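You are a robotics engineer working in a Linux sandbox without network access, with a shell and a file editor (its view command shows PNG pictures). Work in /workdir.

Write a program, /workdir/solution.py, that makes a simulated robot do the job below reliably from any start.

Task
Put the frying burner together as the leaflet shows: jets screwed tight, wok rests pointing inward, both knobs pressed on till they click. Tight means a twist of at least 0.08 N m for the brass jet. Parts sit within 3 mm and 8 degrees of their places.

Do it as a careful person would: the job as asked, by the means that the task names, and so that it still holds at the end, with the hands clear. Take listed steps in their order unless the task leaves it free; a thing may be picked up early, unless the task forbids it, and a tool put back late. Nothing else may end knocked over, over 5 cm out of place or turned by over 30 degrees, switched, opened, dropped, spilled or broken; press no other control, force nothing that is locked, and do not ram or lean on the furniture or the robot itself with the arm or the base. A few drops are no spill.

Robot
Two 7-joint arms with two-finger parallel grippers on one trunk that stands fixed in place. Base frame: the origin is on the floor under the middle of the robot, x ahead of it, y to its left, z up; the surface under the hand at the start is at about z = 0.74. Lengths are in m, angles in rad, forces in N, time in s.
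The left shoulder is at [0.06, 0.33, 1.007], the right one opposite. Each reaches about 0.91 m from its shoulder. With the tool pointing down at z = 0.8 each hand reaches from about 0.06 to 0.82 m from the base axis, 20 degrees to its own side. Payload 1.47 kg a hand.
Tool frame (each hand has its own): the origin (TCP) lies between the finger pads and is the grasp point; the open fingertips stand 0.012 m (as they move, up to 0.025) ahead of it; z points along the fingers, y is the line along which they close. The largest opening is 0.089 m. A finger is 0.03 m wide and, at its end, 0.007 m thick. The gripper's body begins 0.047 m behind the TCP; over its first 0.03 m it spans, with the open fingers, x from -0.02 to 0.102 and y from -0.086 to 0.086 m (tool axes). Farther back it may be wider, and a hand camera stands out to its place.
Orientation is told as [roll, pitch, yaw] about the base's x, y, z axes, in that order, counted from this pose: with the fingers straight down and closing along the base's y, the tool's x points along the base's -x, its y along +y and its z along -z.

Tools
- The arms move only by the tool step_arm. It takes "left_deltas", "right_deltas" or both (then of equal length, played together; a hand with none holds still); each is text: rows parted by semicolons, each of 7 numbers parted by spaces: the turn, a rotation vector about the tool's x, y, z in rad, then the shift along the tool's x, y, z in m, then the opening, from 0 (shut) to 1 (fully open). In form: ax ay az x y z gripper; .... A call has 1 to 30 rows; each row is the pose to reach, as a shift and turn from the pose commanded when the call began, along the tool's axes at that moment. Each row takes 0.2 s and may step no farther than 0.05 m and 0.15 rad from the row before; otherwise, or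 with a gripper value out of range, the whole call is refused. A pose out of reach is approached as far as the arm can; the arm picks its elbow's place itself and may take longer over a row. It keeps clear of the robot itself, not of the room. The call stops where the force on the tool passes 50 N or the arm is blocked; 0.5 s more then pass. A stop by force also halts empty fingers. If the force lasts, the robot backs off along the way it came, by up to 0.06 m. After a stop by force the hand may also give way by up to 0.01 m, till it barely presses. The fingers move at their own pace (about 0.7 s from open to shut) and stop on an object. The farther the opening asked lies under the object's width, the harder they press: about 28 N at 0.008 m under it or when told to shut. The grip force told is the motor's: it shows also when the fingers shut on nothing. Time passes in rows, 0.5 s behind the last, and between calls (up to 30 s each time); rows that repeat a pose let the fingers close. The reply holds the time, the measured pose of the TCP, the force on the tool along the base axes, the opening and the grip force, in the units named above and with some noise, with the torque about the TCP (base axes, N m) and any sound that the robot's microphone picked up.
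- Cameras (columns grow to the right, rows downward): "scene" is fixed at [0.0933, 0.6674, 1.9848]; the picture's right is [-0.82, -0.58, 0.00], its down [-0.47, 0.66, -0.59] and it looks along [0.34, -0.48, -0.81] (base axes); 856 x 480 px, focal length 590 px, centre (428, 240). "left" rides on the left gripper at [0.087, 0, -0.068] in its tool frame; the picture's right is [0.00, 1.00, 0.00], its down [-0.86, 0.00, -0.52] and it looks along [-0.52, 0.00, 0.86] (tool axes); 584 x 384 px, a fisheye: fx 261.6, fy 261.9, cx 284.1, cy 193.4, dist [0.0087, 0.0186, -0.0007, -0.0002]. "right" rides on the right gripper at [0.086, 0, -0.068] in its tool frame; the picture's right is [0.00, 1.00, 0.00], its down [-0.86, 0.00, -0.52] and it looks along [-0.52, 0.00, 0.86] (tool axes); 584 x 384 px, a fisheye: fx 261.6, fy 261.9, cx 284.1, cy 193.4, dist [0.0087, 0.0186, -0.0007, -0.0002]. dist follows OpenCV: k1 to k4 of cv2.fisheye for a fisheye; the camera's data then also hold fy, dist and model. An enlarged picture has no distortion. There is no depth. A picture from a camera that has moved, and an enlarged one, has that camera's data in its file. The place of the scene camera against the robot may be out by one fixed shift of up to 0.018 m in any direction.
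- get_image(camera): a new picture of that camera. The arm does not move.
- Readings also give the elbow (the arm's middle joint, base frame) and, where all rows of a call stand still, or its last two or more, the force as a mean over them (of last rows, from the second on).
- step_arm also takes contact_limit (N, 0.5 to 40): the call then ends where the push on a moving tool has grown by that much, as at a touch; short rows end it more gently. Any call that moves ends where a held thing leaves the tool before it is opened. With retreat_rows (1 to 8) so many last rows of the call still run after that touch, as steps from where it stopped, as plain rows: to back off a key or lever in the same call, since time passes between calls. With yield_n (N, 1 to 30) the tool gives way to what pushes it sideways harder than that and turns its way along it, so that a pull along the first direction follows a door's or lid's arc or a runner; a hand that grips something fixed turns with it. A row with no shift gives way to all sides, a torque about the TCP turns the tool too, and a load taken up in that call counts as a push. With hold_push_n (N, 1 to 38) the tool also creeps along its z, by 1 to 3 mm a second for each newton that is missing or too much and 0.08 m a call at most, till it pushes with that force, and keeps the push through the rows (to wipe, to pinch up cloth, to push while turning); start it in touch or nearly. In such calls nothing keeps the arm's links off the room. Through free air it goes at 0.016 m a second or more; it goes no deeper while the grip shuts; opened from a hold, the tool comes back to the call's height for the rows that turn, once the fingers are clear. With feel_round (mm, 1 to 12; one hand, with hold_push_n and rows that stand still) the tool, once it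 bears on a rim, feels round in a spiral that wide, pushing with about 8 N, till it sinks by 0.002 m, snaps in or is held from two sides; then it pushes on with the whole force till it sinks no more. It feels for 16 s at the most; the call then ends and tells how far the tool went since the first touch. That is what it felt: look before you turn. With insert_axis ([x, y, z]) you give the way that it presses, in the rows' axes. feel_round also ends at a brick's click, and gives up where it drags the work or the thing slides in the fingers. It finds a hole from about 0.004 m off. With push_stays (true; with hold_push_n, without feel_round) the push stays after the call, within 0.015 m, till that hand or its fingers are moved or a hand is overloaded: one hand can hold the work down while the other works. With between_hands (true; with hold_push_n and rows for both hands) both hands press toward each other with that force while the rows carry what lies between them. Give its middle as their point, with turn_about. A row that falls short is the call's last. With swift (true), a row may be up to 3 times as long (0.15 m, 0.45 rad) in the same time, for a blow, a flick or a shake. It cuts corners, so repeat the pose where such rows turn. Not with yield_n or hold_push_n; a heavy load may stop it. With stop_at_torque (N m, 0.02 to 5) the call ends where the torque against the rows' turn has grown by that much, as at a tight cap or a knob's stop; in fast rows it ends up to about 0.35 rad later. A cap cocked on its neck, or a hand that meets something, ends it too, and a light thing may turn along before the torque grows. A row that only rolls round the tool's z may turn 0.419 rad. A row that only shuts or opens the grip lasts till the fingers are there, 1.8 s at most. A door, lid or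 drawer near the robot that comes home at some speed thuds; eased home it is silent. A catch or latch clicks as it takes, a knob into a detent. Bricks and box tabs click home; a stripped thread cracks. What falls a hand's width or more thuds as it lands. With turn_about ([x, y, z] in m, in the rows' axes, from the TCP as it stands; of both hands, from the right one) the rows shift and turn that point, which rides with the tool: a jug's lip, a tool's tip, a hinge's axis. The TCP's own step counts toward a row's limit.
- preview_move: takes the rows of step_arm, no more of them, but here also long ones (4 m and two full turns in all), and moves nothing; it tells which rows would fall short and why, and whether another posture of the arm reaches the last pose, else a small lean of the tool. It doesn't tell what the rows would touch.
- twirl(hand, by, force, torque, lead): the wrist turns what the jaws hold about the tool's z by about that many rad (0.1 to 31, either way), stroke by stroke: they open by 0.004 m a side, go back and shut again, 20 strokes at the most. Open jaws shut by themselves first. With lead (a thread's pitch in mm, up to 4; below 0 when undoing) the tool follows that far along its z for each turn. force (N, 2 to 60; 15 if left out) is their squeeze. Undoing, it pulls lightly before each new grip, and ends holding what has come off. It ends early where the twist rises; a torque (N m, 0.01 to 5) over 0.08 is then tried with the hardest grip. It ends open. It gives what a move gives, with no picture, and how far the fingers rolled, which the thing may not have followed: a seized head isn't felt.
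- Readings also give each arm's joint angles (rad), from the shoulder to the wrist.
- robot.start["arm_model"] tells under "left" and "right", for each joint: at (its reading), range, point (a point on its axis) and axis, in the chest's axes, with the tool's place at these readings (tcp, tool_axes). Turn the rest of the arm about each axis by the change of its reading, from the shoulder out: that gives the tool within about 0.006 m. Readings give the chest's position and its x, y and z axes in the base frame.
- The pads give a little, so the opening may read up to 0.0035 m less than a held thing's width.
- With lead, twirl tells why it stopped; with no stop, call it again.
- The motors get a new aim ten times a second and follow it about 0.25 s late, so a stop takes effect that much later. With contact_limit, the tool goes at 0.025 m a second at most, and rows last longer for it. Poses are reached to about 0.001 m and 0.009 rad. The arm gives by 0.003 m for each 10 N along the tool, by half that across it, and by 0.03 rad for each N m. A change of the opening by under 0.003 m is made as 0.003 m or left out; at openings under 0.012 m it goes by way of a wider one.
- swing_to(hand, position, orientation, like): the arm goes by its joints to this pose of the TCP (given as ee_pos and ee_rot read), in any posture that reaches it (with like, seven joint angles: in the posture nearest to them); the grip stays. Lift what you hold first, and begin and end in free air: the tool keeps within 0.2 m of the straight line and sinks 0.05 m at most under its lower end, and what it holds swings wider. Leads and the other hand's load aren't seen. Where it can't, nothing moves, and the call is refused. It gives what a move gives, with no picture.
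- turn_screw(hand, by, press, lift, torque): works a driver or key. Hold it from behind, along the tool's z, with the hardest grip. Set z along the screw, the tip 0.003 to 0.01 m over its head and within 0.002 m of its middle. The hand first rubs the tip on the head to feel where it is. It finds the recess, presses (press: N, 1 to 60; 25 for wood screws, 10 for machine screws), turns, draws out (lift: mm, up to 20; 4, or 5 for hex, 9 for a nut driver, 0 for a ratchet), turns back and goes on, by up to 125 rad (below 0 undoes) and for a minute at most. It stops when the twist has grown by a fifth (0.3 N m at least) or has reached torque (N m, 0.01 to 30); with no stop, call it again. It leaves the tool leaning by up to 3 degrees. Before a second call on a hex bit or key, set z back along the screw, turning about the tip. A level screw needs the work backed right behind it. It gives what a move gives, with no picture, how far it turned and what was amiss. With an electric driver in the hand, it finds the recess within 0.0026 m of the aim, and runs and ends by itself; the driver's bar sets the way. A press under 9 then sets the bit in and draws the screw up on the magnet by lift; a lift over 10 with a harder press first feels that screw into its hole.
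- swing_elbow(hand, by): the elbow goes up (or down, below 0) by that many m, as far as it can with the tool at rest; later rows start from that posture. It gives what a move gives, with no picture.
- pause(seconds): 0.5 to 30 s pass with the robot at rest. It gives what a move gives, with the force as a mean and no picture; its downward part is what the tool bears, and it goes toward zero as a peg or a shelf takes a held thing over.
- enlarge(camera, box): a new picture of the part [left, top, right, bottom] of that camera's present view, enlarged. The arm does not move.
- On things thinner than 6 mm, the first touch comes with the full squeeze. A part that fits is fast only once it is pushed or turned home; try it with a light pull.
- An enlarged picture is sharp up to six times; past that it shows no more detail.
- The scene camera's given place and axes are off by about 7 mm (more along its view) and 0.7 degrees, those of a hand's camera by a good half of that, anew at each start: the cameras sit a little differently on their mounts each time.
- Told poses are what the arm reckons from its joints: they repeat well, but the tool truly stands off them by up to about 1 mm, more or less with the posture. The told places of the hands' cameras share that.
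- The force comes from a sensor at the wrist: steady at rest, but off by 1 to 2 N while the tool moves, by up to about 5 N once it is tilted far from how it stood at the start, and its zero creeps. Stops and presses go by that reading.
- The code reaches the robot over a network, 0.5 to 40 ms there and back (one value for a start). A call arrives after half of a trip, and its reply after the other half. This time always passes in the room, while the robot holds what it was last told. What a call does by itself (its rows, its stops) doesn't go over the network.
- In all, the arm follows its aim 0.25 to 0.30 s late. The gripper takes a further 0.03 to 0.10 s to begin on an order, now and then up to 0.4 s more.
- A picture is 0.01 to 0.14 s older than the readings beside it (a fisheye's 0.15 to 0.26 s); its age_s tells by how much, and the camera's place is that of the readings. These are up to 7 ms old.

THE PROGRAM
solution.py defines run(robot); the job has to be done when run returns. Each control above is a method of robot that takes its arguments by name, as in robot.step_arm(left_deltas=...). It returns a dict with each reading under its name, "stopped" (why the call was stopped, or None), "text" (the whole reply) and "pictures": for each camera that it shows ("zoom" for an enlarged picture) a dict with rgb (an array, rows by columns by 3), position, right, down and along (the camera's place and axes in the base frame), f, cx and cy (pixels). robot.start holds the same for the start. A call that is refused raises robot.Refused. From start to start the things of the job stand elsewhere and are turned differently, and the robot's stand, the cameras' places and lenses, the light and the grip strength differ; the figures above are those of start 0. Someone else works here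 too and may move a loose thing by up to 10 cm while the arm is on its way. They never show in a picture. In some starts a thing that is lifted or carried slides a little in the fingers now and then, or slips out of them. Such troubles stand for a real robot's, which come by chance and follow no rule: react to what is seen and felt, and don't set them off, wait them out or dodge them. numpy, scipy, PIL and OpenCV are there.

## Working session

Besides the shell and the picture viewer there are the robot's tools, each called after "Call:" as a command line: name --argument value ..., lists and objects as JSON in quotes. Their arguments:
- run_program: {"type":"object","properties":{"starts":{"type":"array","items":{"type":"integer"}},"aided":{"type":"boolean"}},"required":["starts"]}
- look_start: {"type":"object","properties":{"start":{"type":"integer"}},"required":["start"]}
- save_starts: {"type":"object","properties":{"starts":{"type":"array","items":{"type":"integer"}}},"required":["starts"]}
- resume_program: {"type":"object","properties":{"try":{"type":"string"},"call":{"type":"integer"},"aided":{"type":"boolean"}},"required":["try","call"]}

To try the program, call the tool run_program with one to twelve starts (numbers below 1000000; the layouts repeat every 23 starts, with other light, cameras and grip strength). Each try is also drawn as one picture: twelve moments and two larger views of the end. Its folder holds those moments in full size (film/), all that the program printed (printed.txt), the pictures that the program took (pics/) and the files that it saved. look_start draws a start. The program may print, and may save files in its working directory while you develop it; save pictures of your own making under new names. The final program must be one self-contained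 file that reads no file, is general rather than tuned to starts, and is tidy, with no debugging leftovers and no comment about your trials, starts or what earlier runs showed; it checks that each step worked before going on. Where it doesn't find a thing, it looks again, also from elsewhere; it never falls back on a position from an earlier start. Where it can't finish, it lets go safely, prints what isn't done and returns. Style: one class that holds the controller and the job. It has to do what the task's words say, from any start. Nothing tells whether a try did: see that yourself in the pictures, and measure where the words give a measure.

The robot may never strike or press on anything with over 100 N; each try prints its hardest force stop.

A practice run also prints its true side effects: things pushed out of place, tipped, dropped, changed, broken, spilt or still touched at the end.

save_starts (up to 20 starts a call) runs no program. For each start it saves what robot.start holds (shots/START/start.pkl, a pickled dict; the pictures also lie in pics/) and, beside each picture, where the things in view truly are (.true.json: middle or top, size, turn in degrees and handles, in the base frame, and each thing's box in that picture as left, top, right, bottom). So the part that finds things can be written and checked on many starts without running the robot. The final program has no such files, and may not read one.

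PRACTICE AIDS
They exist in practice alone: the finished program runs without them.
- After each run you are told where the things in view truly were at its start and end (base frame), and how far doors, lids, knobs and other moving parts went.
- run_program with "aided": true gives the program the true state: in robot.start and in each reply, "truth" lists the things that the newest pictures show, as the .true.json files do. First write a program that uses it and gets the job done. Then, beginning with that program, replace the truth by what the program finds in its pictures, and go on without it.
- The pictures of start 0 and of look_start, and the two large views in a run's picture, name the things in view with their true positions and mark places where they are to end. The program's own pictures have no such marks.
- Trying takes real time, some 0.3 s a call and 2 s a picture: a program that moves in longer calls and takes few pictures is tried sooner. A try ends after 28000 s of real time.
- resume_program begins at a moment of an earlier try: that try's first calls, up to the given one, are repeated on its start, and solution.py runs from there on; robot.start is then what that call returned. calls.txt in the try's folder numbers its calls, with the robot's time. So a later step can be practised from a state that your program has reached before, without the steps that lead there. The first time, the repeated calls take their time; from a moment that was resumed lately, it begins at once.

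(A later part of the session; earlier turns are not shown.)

```bash
cd /workdir && cat dev/src/50_find.py dev/src/60_plan.py
```

```text
    # ------------------------------------------------------------------ finding things

    def thing(self, kind, pose):
        return Record(kind=kind, shape=self.shapes[kind], pose=pose, host=None, merit=0.0)

    def middle(self, thing):
        return self.apply(thing.pose, thing.shape.centre)

    def around(self, thing):
        """All else that may hide a thing or be in the way."""
        return [other for other in self.fixtures + self.things if other is not thing]

    def resting_poses(self, kind):
        """The ways in which a thing can lie on a level surface, upright first, its middle over the origin."""
        shape = self.shapes[kind]
        planes = ConvexHull(shape.corners).equations
        heights = -(planes[:, :3] @ shape.centre + planes[:, 3])
        feet = shape.centre + heights[:, None] * planes[:, :3]
        poses = {}
        for plane, height, foot in sorted(zip(planes, heights, feet), key=lambda face: (face[0][2], face[1])):
            key = tuple(plane[:3].round(1)) if THINGS[kind][1] == 1 else round(plane[2], 1)
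            if key not in poses and (planes[:, :3] @ foot + planes[:, 3]).max() < 1e-6:
                roll, pitch = np.arctan2(-plane[1], -plane[2]), np.arcsin(plane[0])
                poses[key] = self.frame((0, 0, height), 0, pitch, roll) @ self.frame(-shape.centre)
        return list(poses.values())[:1 if kind in ('rack', 'head', 'shield', 'seal') else None]

    def cues(self, views, level, others):
        """Maps of the work area: how much it looks like brass, red and so on just above a level."""
        x, y = np.meshgrid(*(np.arange(*limits, 2 * MM) for limits in WORK_AREA), indexing='ij')
        points = np.float32(np.dstack([x + self.base[0, 3], y + self.base[1, 3], np.full_like(x, level + 0.015)]))
        sums, total = 0, 1e-6
        for view in views:
            coarse = cv2.resize(points, None, fx=0.25, fy=0.25, interpolation=cv2.INTER_AREA)
            seen = ~self.unseen(view, coarse.reshape(-1, 3), others).reshape(coarse.shape[:2])
            seen = np.float32(cv2.resize(np.float32(seen), x.shape[::-1]) > 0.9)
            if not seen.any():
                continue
            picture = self.sample(self.smooth(view), self.project(view, points))
            fill = cv2.blur(picture * seen[..., None], (81, 81)) / (cv2.blur(seen, (81, 81))[..., None] + 1e-4)
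            ground = cv2.medianBlur(np.uint8(np.where(seen[..., None] > 0, picture, fill)), 51)
            picture = np.log(picture + 10)
            contrast = picture - np.log(np.float32(ground) + 10)
            tint = picture - np.median(picture[seen > 0] - picture[seen > 0].mean(1, keepdims=True), axis=0)
            warm, red = tint[..., 0] - tint[..., 2], tint[..., 0] - tint[..., 1]
            cues = {'brass': np.minimum(warm / 0.7, 4 - 6 * red / np.maximum(warm, 0.1)),
                    'red': (red - 0.3) / 0.2,
                    'dark': np.minimum(-contrast.mean(2) / 0.35, 2 - np.abs(warm) / 0.2),
                    'cream': np.minimum(warm / 0.1, 3 - warm / 0.15),
                    'any': np.abs(contrast).max(2) / 0.2}
            weight = seen / np.linalg.norm(points - view.told[:3, 3], axis=2) ** 3
            sums = sums + weight * np.clip(list(cues.values()), 0, 1) ** 2
            total = total + weight
        return Record(points=points, level=level, hidden=total < 3, maps=dict(zip(cues, sums / (total + 3))))

    def vacant(self, cues):
        """A map of where no known thing stands on the level of these cues."""
        free = np.ones(cues.points.shape[:2], np.uint8)
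        for other in self.fixtures + self.things:
            for solid in other.shape.solids if other.kind != 'rack' else ():
                corners = self.apply(other.pose, solid)
                if corners[:, 2].min() < cues.level + 0.03 and corners[:, 2].max() > cues.level + 0.007:
                    cells = np.int32((corners[:, 1::-1] - cues.points[0, 0, 1::-1]) / (2 * MM) + 0.5)
                    cv2.fillConvexPoly(free, cv2.convexHull(cells), 0)
        return cv2.erode(free, np.ones((7, 7)))

    def candidates(self, kind, cues):
        """Yields the likeliest places of a kind of thing, apart from those of the things known by then."""
        _, _, cue, inner, outer = THINGS[kind]
        radius = np.hypot(*np.mgrid[-50:51, -50:51]) * 2
        inside, outside = (radius >= inner) & (radius <= outer), (radius > outer + 4) & (radius < outer + 20)
        clutter = np.maximum(cues.maps[cue], cues.hidden * (cue == 'any'))
        surround = cv2.filter2D(clutter, -1, outside / outside.sum()) * (0.9 if cue == 'any' else 0.4)
        untried = np.ones(cues.points.shape[:2], np.uint8)
        for _ in range(THINGS[kind][0] + 8):
            free = self.vacant(cues)
            merit = cv2.filter2D(cues.maps[cue] * free, -1, inside / inside.sum()) - surround
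            merit *= untried * free
            if merit.max() < 0.04:
                return
            row, column = np.unravel_index(merit.argmax(), merit.shape)
            cv2.circle(untried, (int(column), int(row)), max(9, outer // 3), 0, -1)
            yield cues.points[row, column] - (0, 0, 0.015)

    def best_views(self, views, place, others, count=6):
        """The nearest views that show a place."""
        probes = place + self.block((-0.01, 0.01), (-0.01, 0.01), (0.01, 0.03))
        merits = [np.mean(~self.unseen(view, probes, others)) / np.linalg.norm(view.told[:3, 3] - place) ** 2
                  for view in views]
        return [views[k] for k in np.argsort(merits)[::-1][:count] if merits[k] > 0]

    def support(self, place):
        """A place on the table, raised if it is on the rack."""
        for rack in (thing for thing in self.things if thing.kind == 'rack'):
            if (np.abs(self.apply(np.linalg.inv(rack.pose), place)) < (0.072, 0.047, 0.005)).all():
                return place + (0, 0, 0.008)
        return place

    def recognise(self, kind, place, views, tumbled):
        """A thing of this kind near a place, in the pose that suits the views best."""
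        shape, symmetry, others = self.shapes[kind], THINGS[kind][1], self.around(None)
        views, best = self.best_views(views, place, others), self.thing(kind, self.frame(place))
        for k, resting in enumerate(self.resting_poses(kind)[:None if tumbled else 1]):
            period = 2 * np.pi / (symmetry if abs(resting[2, 2]) > 0.99 else 1)
            step = 0.08 if kind in ('rack', 'head') else np.pi / 12
            poses = [self.frame(self.support(place), yaw) @ resting for yaw in np.arange(0, period - 0.01, step)]
            pose = self.sweep(shape, poses, views[:4], others, span=0.024 if kind in ('rack', 'rest') else 0.014)[0]
            pose = self.fit(shape, pose, views, others, reaches=(4, 3, 2, 1.5))
            merit = self.agreement(shape, pose, views, others)[0] - 0.03 * (k > 0)
            if merit > best.merit:
                best.pose, best.merit = pose, merit
            if merit > SURE:
                break
        return best

    def lacking(self, kind):
        return THINGS[kind][0] - sum(thing.kind == kind for thing in self.things)

    def find_things(self, views, level):
        """Looks in the views for the things that are not known yet; doubtful finds come last."""
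        cues, doubtful = self.cues(views, level, self.fixtures), []

        def accept(found):
            apart = [np.linalg.norm(self.middle(found) - self.middle(other)) for other in self.things
                     if other.kind != 'rack']
            if self.lacking(found.kind) and min(apart, default=1) > 0.015:
                self.things.append(found)

        for tumbled, kind in product((False, True), THINGS):
            for place in self.candidates(kind, cues) if self.lacking(kind) else ():
                found = self.recognise(kind, place, views, tumbled or kind == 'jet')
                print('   ', kind, (place[:2] * 1000).round(), round(found.merit, 2), found.pose[2, 2].round(2)) if VERBOSE else 0  # DEV
                if found.merit > SURE:
                    accept(found)
                elif found.merit > LIKELY:
                    doubtful.append(found)
                if not self.lacking(kind):
                    break
        for found in sorted(doubtful, key=lambda found: -found.merit):
            accept(found)

    def find_leaflet(self, views):
        """The leaflet stands behind the base; it is not to be touched."""
        shape = self.shapes['leaflet']
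        poses = [self.base @ self.frame((0.15, 0, 0), yaw) for yaw in np.arange(-0.3, 0.31, 0.05)]
        pose, merit = self.sweep(shape, poses, views, self.fixtures, span=0.16, step=0.008, blur=3)
        pose = self.fit(shape, pose, views, self.fixtures, reaches=(10, 6, 3))
        self.fixtures.append(self.thing('leaflet', pose))

    # ------------------------------------------------------------------ planning

    def relief(self, without=None):
        """Height maps of all that stands on the table, in cells of a millimetre: a close-fitting
        one for the fingers and a widened one for the rest of the hand."""
        origin = self.base[:2, 3] - (0.7, 0.9)
        heights = np.full((1200, 1800), self.table, np.float32)
        for thing in self.fixtures + self.things:
            if thing is without or thing is self.held:
                continue
            for solid, planes in zip(thing.shape.solids, thing.shape.planes):
                corners = self.apply(thing.pose, solid)
                cells = (corners[:, :2] - origin) / MM
                low, high = np.int32(cells.min(0)), np.int32(cells.max(0)) + 2
                if (low < 0).any() or (high > heights.shape).any():
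                    continue
                covered = np.zeros(high - low, np.uint8)
                cv2.fillConvexPoly(covered, cv2.convexHull(np.int32((cells - low)[:, ::-1] * 16)), 1, shift=4)
                x, y = (origin[k] + np.arange(low[k], high[k]) * MM for k in (0, 1))
                top = np.full(covered.shape, corners[:, 2].max())
                for a, b, c, d in planes @ np.linalg.inv(thing.pose):
                    if 0.3 < c < 0.999 and len(planes) < 12:
                        top = np.minimum(top, -(a * x[:, None] + b * y + d) / c)
                patch = heights[low[0]:high[0], low[1]:high[1]]
                np.maximum(patch, top * covered, out=patch, casting='unsafe')
        fine, wide = (cv2.dilate(heights, cv2.getStructuringElement(cv2.MORPH_ELLIPSE, (k, k))) for k in (3, 17))
        return Record(origin=origin, fine=fine, wide=wide)

    @staticmethod
    def sunk(relief, heights, points):
        """How deep the deepest of some points lies in a height map."""
        cells = np.clip(np.int32((points[..., :2] - relief.origin) / MM + 0.5), 0, np.array(heights.shape) - 1)
        return (heights[cells[..., 0], cells[..., 1]] - points[..., 2]).max(-1)

    @staticmethod
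    def skin(xs, ys, zs, spacing):
        """Points on the faces of a block, given in mm."""
        lines = [np.linspace(*span, int(np.ceil((span[1] - span[0]) / spacing)) + 1) for span in (xs, ys, zs)]
        points = np.stack(np.meshgrid(*lines), -1).reshape(-1, 3)
        return points[((points == points.min(0)) | (points == points.max(0))).any(1)] * MM

    def hull(self, width, gap):
        """Points on a hand that is open by a gap on each side of a width: on the fingers, on two
        looser sleeves round them, and on the rest of the hand."""
        key = round(width, 4), gap
        if key not in self.hulls:
            tip, pad = max(self.fingertip(width), self.fingertip(width + 2 * gap)) / MM, (width / 2 + gap) / MM
            parts = [np.vstack([self.skin((-15 - more, 15 + more), (pad, pad + 7.2 + more), (tip - 14, tip), step),
                                self.skin((-15 - more, 15 + more), (pad, pad + 7.2 + more), (tip - 46, tip - 17), 5),
                                self.skin((-9 - more, 9 + more), (pad + 8, pad + 13.7 + more), (tip - 46, tip - 12), 4)])
                     for more, step in ((0, 2.5), (2, 4), (5, 4))]
            parts.append(np.vstack([self.skin((-14, 14), (0, pad + 20), (-60, tip - 44), 10),
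                                    self.skin((-14, 14), (0, pad + 36), (-60, tip - 53), 10),
                                    self.skin((-14, 14), (0, pad + 50), (-90, tip - 63), 10),
                                    self.skin((-27, 27), (0, 55), (-150, -47), 12),
                                    self.skin((-58, -33), (0, 25), (-140, -78), 12),
                                    self.skin((68, 112), (0, 24), (-112, -59), 12),
                                    self.skin((20, 112), (0, 15), (-170, -112), 15),
                                    self.skin((-42, 42), (0, 42), (-290, -150), 21)]))
            self.hulls[key] = [np.float32(np.vstack([part, part * (1, -1, 1)])) for part in parts]
        return self.hulls[key]

    @staticmethod
    def spread(poses, points):
        """The points as each of the poses places them."""
        return points @ np.float32(poses[:, :3, :3]).transpose(0, 2, 1) + np.float32(poses[:, None, :3, 3])

    def crowding(self, relief, poses, width, gap):
        """The cost of lowering the open hand into each pose; infinite where it would touch something."""
        fingers, sleeve, loose_sleeve, body = self.hull(width, gap)
        costs = np.full(len(poses), np.inf)
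        clear = np.flatnonzero((poses[:, 2, 2] < -0.55) & (np.abs(poses[:, 2, 1]) < 0.14))
        clear = clear[self.sunk(relief, relief.fine, self.spread(poses[clear], fingers)) < -0.0008]
        near = [self.sunk(relief, relief.fine, self.spread(poses[clear], points)) > 0.002 for points in (sleeve, loose_sleeve)]
        room = -self.sunk(relief, relief.wide, self.spread(poses[clear], body))
        costs[clear] = np.where(room > 0.002, 0.5 * near[0] + 0.2 * near[1] + 20 * np.maximum(0.02 - room, 0), np.inf)
        return costs

    def strain(self, hand, relief, poses):
        """The cost of each pose to an arm; infinite where it is out of reach or the wrist is too low."""
        stretch = np.maximum(*(self.arm_state(hand, self.shifted(poses, z=rise))[0] for rise in (0, 0.04)))
        axis, turn = poses[:, :3, 2], np.abs(self.wrist_turn(hand, poses)[0])
        tilt = np.arccos(np.clip(-axis[:, 2], -1, 1))
        flange = poses[:, :3, 3] - WRIST_BEHIND * axis
        across = np.cross(axis, np.cross(self.shoulder[hand] - flange, axis))
        wrist = flange + WRIST_ASIDE * across / np.linalg.norm(across, axis=1, keepdims=True)
        low = self.sunk(relief, relief.wide, wrist[:, None] + self.skin((-75, 75), (-75, 75), (-60, -59), 15)) > 0
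        costs = 0.04 * turn + 25 * np.maximum(stretch - WRIST_REACH + 0.015, 0) + 0.8 * tilt ** 2
        costs += 3 * np.maximum(-SIDE[hand] * poses[:, 1, 3] - 0.1, 0) + 5 * np.maximum(0.3 - stretch, 0)
        return np.where((stretch > WRIST_REACH) | (turn > np.pi - 0.4 - 0.6 * tilt) | low, np.inf, costs)

    def grip_pose(self, middle, width, depth, lean=0.0, yaw=0.0, roll=0.0, aside=0.0):
        """The tool's pose when a point lies between the pads, that far aside and behind the fingertips."""
        return (self.frame(middle, yaw, 0, roll) @ self.frame(pitch=lean) @ TOOL_DOWN
                @ self.frame((-aside, 0, depth - self.fingertip(width))))

    def grips(self, kind):
        """All ways to grip a kind of part, the handiest first."""
        grips = []
        for middle, yaws, roll, width, depths, handicap in GRIPS[kind]:
            leans = np.radians(sorted({*LEANS, *(-lean for lean in LEANS)}))
            for yaw, depth, lean, aside in product(np.radians(yaws), depths, leans, (0, 5, -5, 10, -10)):
                pose = self.grip_pose(np.array(middle) * MM, width * MM, depth * MM, lean, yaw, np.radians(roll), aside * MM)
                cost = handicap + 0.15 * depths.index(depth) + 0.004 * aside ** 2 + min(abs(lean), 1)
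                grips.append(Record(pose=pose, width=width * MM, cost=cost, makeshift=handicap == MAKESHIFT))
        return sorted(grips, key=lambda grip: grip.cost)

    def alike(self, kind, pose):
        """The poses that are the same to the fingers, by the part's symmetry."""
        count, axis = THINGS[kind][1], pose[:3, 2]
        if count == 24 and abs(axis[2]) < 0.95:
            pose = self.frame(pose[:3, 3], np.arctan2(axis[1], axis[0]), np.arccos(axis[2]))
        return np.array([pose @ self.frame(yaw=k * 2 * np.pi / count) for k in range(count)])

    def plans(self, part, goals=None, makeshift=False):
        """Ways to take a part and to bring it into one of the goal poses with the same grip, best first."""
        relief, cleared, starts, plans = self.relief(), self.relief(part), self.alike(part.kind, part.pose), []
        for grip in self.grips(part.kind):
            if grip.makeshift and not makeshift or len(plans) > 8 and grip.cost > min(plan.cost for plan in plans):
                break
            ends = []
            for poses, heights in ((starts, relief), (goals, cleared))[:1 if goals is None else 2]:
                poses = poses @ grip.pose
                costs = np.array([self.crowding(heights, poses, grip.width, gap) + extra for gap, extra in GAPS])
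                ends.append((poses, costs.min(0), costs.argmin(0)))
                if np.isinf(costs).all():
                    break
            else:
                for hand in HANDS:
                    take, leave = (costs + self.strain(hand, relief, poses) for poses, costs, _ in (ends[0], ends[-1]))
                    turns = [self.wrist_turn(hand, poses)[0] for poses, _, _ in (ends[0], ends[-1])]
                    costs = take[:, None] + leave + 0.03 * np.abs(turns[0][:, None] - turns[1])
                    i, k = np.unravel_index(costs.argmin(), costs.shape)
                    if np.isfinite(costs[i, k]):
                        plans.append(Record(
                            hand=hand, part=part, width=grip.width, take=ends[0][0][i], leave=ends[-1][0][k],
                            take_gap=GAPS[ends[0][2][i]][0], leave_gap=GAPS[ends[-1][2][k]][0],
                            cost=costs[i, k] + grip.cost + 0.2 * (hand != self.active)))
        return sorted(plans, key=lambda plan: plan.cost)

    def free_spot(self, part):
        """An empty place on the table that both arms reach easily, not far from a part."""
        relief = self.relief()
        room = cv2.distanceTransform(np.uint8(relief.fine < self.table + 0.002), cv2.DIST_L2, 3) * MM
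        x, y = np.meshgrid(*(relief.origin[k] + np.arange(room.shape[k]) * MM for k in (0, 1)), indexing='ij')
        radius = np.linalg.norm(part.shape.corners[:, :2], axis=1).max()
        far = np.maximum(*(np.hypot(x - self.shoulder[hand][0], y - self.shoulder[hand][1]) for hand in HANDS))
        costs = (12 * np.maximum(radius + 0.06 - room, 0) + 2 * np.maximum(far - 0.66, 0)
                 + 0.5 * np.hypot(x - part.pose[0, 3], y - part.pose[1, 3]))
        costs[(room < radius + 0.015) | (x < self.base[0, 3] - 0.37) | (x > 0.66) | (np.abs(y - self.base[1, 3]) > 0.45)] = np.inf
        cell = np.unravel_index(costs.argmin(), costs.shape)
        return np.array([x[cell], y[cell], self.table])

    def put_down_poses(self, kind, spot, resting):
        return np.array([self.frame(spot, k * np.pi / 12) @ self.alike(kind, resting)[0] for k in range(24)])

    def way_out(self, part):
        """The level shift that takes a part from under the base's disc: zero if it is not there,
        None if the way is blocked."""
        points = self.apply(part.pose, part.shape.points)
        low, centre = points[points[:, 2] < self.table + 0.04], self.base[:3, 3]
        if not len(low) or np.hypot(*(low - centre)[:, :2].T).min() > DISC + 0.003:
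            return np.zeros(3)
        relief, radial = self.relief(part), np.arctan2(*(self.middle(part) - centre)[1::-1])
        for angle in radial + np.radians((0, 15, -15, 30, -30, 45, -45, 60, -60)):
            steps = np.arange(0.002, 0.2, 0.002)[:, None, None] * (np.cos(angle), np.sin(angle), 0)
            radii = np.linalg.norm((low + steps - centre)[..., :2], axis=2)
            count = np.argmax(radii.min(1) > DISC + 0.01) + 1
            swept = (low + steps[:count])[radii[:count] > DISC + 0.004]
            if self.sunk(relief, relief.fine, swept) < 0.002:
                return steps[count - 1, 0]
        return None

    def reaches(self, hand, *goals):
        """Asks the robot whether the hand can go through these poses."""
        poses, stride = [self.aim[hand]] * 31, 0.1
        while len(poses) > 30:
            poses, stride = self.path(hand, goals, stride, 4 * stride), 1.3 * stride
        reply = self.robot.preview_move(**{hand + '_deltas': self.rows(hand, poses, [self.opening[hand]] * len(poses))})
        self.log('preview', reply['text']) if hand + ' hand would fall short' in reply else 0  # DEV
        return hand + ' hand would fall short' not in reply

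    def travel(self, hand, goal, width=None):
        """Takes the hand and what it holds up, over all that is in the way, and down into a pose."""
        start, relief = self.aim[hand], self.relief()
        level = self.shifted(goal, z=start[2, 3] - goal[2, 3])
        points = np.vstack([np.vstack(self.hull(opening, 0.002)[2:])[::2] for opening in {self.opening[hand], width or 0.01}])
        if self.held:
            points = np.vstack([points, self.apply(self.in_hand, self.held.shape.points)])
        sunk = self.sunk(relief, relief.wide, self.spread(np.array(self.path(hand, [level], 0.008, 0.08)), points))
        height = start[2, 3] + sunk.max() + 0.015
        up, over = (self.shifted(pose, z=max(height - pose[2, 3], 0)) for pose in (start, goal))
        careful = dict(stride=0.03, swing=0.12) if self.held else dict(stride=0.06, swing=0.28, swift=True)
        done = (up[2, 3] < start[2, 3] + 0.002 or self.move(hand, up, stride=0.02))
        done = done and self.move(hand, over, width=width, settle=1, **careful)
        if done and over[2, 3] > goal[2, 3] + 0.001:
            done = self.move(hand, goal, stride=0.005, contact_limit=8)
        error = self.difference(goal, self.tool(hand))
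        self.log('travel', done, self.now['stopped'], error * 1000) if not done or np.abs(error[:3]).max() > 0.002 else 0  # DEV
        return done and np.linalg.norm(error[:3]) < 0.004 and np.linalg.norm(error[3:]) < 0.03
```

```bash
cd /workdir && cat dev/off.py dev/t_cal.py dev/t_find.py dev/t_plan.py dev/exp_survey.py dev/pr.sh; ls dev runs start0/pics
```

```text
"""offline access to survey data"""
import sys, pickle, glob, json, numpy as np, cv2
sys.path.insert(0,'/workdir/dev')
import core
from core import BurnerJob, Record, MM, HANDS
from mont import mont
from util import truth
class Fake:
    def __init__(s,i): s.start=pickle.load(open(f'/workdir/shots/{i}/start.pkl','rb'))
def job(i):
    j=BurnerJob(Fake(i)); d=pickle.load(open(sorted(glob.glob(f'/workdir/runs/0[01][90]_start{i}/survey.pkl'))[-1],'rb'))
    j.views=d['views']
    for v in j.views+d['cal']['left']+d['cal']['right']: v.cache={}
    return j,d
def bgr(v,g=1.0): 
    im=v.rgb if hasattr(v,'rgb') else v
    return np.clip(255*(im[:,:,::-1]/255.)**g,0,255).astype(np.uint8).copy()

def draw(j,v,shape,pose,others=(),im=None,col=(0,255,0),g=0.7):
    im=bgr(v,g) if im is None else im
    P,T=j.outline(v,shape,pose,others)
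    for u in j.project(v,j.apply(pose,P)): cv2.circle(im,(int(u[0]*16),int(u[1]*16)),9,col,-1,cv2.LINE_AA,4)
    return im
def caljob(i):
    j,d=job(i); out,j.mount_error=pickle.load(open(f'/workdir/dev/cal{i}.pkl','rb'))
    j.base=j.frame([*(out[0][:2,3]+out[1][:2,3])/2,0.74],(j.yaw_of(out[0])+j.yaw_of(out[1]))/2)
    j.offset={'right':j.base[:3,3]-out[0][:3,3],'left':j.base[:3,3]-out[1][:3,3]}
    return j,d
from off import *
import time
np.set_printoptions(linewidth=200,suppress=True)
for i in range(12):
    j,d=job(i); t0=time.time(); sh=j.shapes['base']
    co=j.shape([s/MM for s in (sh.solids[0],sh.solids[49],sh.solids[51],sh.solids[52])],4)
    g=j.frame([*d['C'][:2],0.74])
    out=[]
    for h in ('right','left'):
        V=d['cal'][h]; F=[v for v in j.views[2:] if v.hand==h]
        p,s0=j.sweep(co,[g],F[1:5],span=0.03,step=0.002,blur=3)
        p=j.fit(co,p,V+F,slack=(.02,.02,0,0,0,0),reaches=(15,12,10,8,6,4,3),calibrate=h,axes=p)
        p,s=j.sweep(sh,[p@j.frame(yaw=a) for a in np.arange(-15,16)*0.02],F[:5],span=0.0,blur=1)
        p=j.fit(sh,p,V+F,slack=(.01,.01,0.01,0.003,0.003,.1),reaches=(3,3,2,2,1,1,0.7),calibrate=h,axes=p)
        out.append(p)
        print(i,h[0],round(s0,2),round(s,2),(p[:3,3]*1000).round(2),j.agreement(sh,p,V).round(2),end=' | ')
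    print()
    pickle.dump((out,j.mount_error),open(f'/workdir/dev/cal{i}.pkl','wb'))
from off import *
import time
np.set_printoptions(linewidth=200,suppress=True)
NAMES={'brass jet':'jet','wok rest':'rest','fibre seal':'seal','burner head':'head','flame spreader':'spreader','wind shield':'shield','red valve knob':'red knob','black valve knob':'black knob'}
core.VERBOSE='-v' in sys.argv
for i in [int(a) for a in sys.argv[1:] if a!='-v']:
    j,d=caljob(i); t0=time.time()
    j.fixtures=[j.thing('base',j.base),j.thing('feet',j.base)]
    j.find_leaflet(j.views); L=j.fixtures[-1]; t1=time.time()
    j.find_things(j.views,0.74)
    T=truth(i); out=[]
    for t in j.things:
        c=j.apply(t.pose,(t.shape.corners.min(0)+t.shape.corners.max(0))/2)
        m=[x for x in T if NAMES[x['name']]==t.kind]
        if not m: out.append(f'{t.kind}:{t.merit:.2f}'); continue
        x=min(m,key=lambda x:np.linalg.norm(c-x['centre'])); e=np.linalg.norm(c-x['centre'])*1000
        out.append(f"{t.kind[:3]}:{t.merit:.2f}/{e:.0f}"+('!!' if e>4 else '')+('L' if t.pose[2,2]<.9 else ''))
    print(i,len(j.things),'leaf',((L.pose[:2,3]-j.base[:2,3])*1000).round(),j.yaw_of(L.pose).round(2),j.agreement(L.shape,L.pose,j.views,j.fixtures[:1]).round(2),f'{t1-t0:.0f}+{time.time()-t1:.0f}s',' '.join(out))
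    pickle.dump([(t.kind,t.pose) for t in j.fixtures+j.things],open(f'/workdir/dev/things{i}.pkl','wb'))
from off import *
import time
np.set_printoptions(linewidth=200,suppress=True)
def seat(j,kind,k=0):
    B=j.base
    H=B@j.frame((0,0,.058),np.pi/6)
    return {'seal':B@j.frame((0,0,.05)),'head':H,'jet':H@j.frame(yaw=k*np.pi/3)@j.frame((.04,0,.014+.003)),'spreader':H@j.frame((0,0,.036)),'shield':B@j.frame((0,0,.05)),
      'rest':B@j.frame(yaw=np.pi/4+k*np.pi/2)@j.frame((.1,0,.05),np.pi),'red knob':B@j.frame((-.148,.027,.036)),'black knob':B@j.frame((-.148,-.027,.036))}[kind]
def tilt(p): return int(round(np.degrees(np.arccos(-p[2,2]))))
for i in map(int,sys.argv[1:]):
    j,d=caljob(i); T=[j.thing(k,p) for k,p in pickle.load(open(f'things{i}.pkl','rb'))]; j.fixtures=T[:3]; j.things=T[3:]
    t0=time.time(); out=[]
    for kind in ('seal','head','jet','spreader','shield','rest','red knob','black knob'):
        for k,t in enumerate([t for t in j.things if t.kind==kind]):
            w=j.way_out(t); tag=''
            if w is None: tag='BLOCKED'
            elif w.any():
                P=j.plans(t,None,True); tag=f'slide{np.linalg.norm(w)*1000:.0f}'+(f'(w{P[0].width*1000:.0f} c{P[0].cost:.1f})' if P else 'NOGRIP'); t.pose=j.shifted(t.pose,*w)
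            g=seat(j,kind,k); P=j.plans(t,j.alike(kind,g))
            if not P:
                s=j.free_spot(t); P=j.plans(t,j.put_down_poses(kind,s,j.resting_poses(kind)[0])); tag+='RELAY'+str(s[:2].round(2))
            if P: p=P[0]; out.append(f'{kind[:3]}{tag}:{p.hand[0]}{p.cost:.1f}'+(f'/{tilt(p.take)}/{tilt(p.leave)}' if tilt(p.take)+tilt(p.leave) else ''))
            else: out.append(f'{kind[:3]}{tag}:NONE')
            t.pose=g
    print(i,round(time.time()-t0),' '.join(out))


def run(robot):
    import pickle, time
    t0=time.time()
    j=BurnerJob(robot); cal={}
    # rough base from the blue blob
    best=None
    for v in j.views:
        X,Y=np.meshgrid(np.arange(0.45,0.85,0.002),np.arange(-0.35,0.35,0.002),indexing='ij')
        uv=j.project(v,np.stack([X,Y,np.full_like(X,0.79)],-1)).astype(np.float32)
        o=cv2.remap(v.rgb,uv[...,0],uv[...,1],1).astype(np.float32)
        m=(o[...,2]>1.45*o[...,0]+5).astype(np.float32); best=m if best is None else np.maximum(best,m)
    k=np.zeros((127,127),np.float32); cv2.circle(k,(63,63),63,1,-1)
    s=cv2.filter2D(best,-1,k,borderType=cv2.BORDER_CONSTANT); i=np.unravel_index(s.argmax(),s.shape); C=np.array([X[i],Y[i],0.79])
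    rim=j.lathe([(0.127,0)],16)+C
    for h in ('right','left'):
        j.use(h); s=SIDE[h]; cal[h]=[]
        d=C[:2]-j.shoulder[h][:2]; hd=np.arctan2(d[1],d[0]); Q=j.shoulder[h][:2]+d*min(0.66/np.linalg.norm(d),0.92)
        Q2=j.shoulder[h][:2]+d*(1-0.09/np.linalg.norm(d))
        for p,turn,lean in (([*Q2,0.90],0.5,-0.55),([*Q,0.93],0.5,0),([*Q,0.93],2.2,0),([*Q,0.93],3.9,0),([*Q,0.93],5.6,0)):
            j.fly(h,j.down_pose(p,hd+s*turn,lean),FULL_OPENING); cal[h].append(j.zoom(h,rim)); j.views.append(j.snap(h))
        for x,y,yaw in ((0.64,0.36,5.8),(0.64,0.40,4.7),(0.50,0.33,3.14),(0.55,0.22,1.57),(0.40,0.25,0.5)):
            j.fly(h,j.down_pose((x,s*y,0.98),s*yaw),FULL_OPENING); j.views.append(j.snap(h))
    pickle.dump(dict(views=j.views,cal=cal,C=C),open('survey.pkl','wb'))
    print('real',t0,time.time()-t0)
#!/bin/bash
sed 's/; the commanded pose now lies on the row.s line, as far along as the tool got//g; s/the force on the tool changed by as much as was asked/TOUCH/g' $1/printed.txt | cut -c1-${2:-400}
dev:
base.py
base0.pkl
base1.pkl
build.sh
cal0.pkl
cal1.pkl
cal10.pkl
cal11.pkl
cal2.pkl
cal3.pkl
cal4.pkl
cal5.pkl
cal6.pkl
cal7.pkl
cal8.pkl
cal9.pkl
core.py
exp_survey.py
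fitbase.py
fitbase2.py
fitparts.py
mont.py
off.py
pfit.py
pr.sh
show_find.sh
src
t_cal.py
t_cal2.py
t_cue.py
t_find.py
t_lay.py
t_leaf.py
t_obj.py
t_ov.py
t_plan.py
things0.pkl
things1.pkl
things10.pkl
things11.pkl
things2.pkl
things3.pkl
things4.pkl
things5.pkl
things6.pkl
things7.pkl
things8.pkl
things9.pkl
util.py

runs:
002_start0
003_start0
004_start0
005_start0
006_start0
007_start0
008_start0
009_start2
009_start7
010_start0
010_start1
010_start10
010_start11
010_start3
010_start4
010_start5
010_start6
010_start8
010_start9

start0/pics:
000_left.json
000_left.png
000_right.json
000_right.png
000_scene.json
000_scene.png
```

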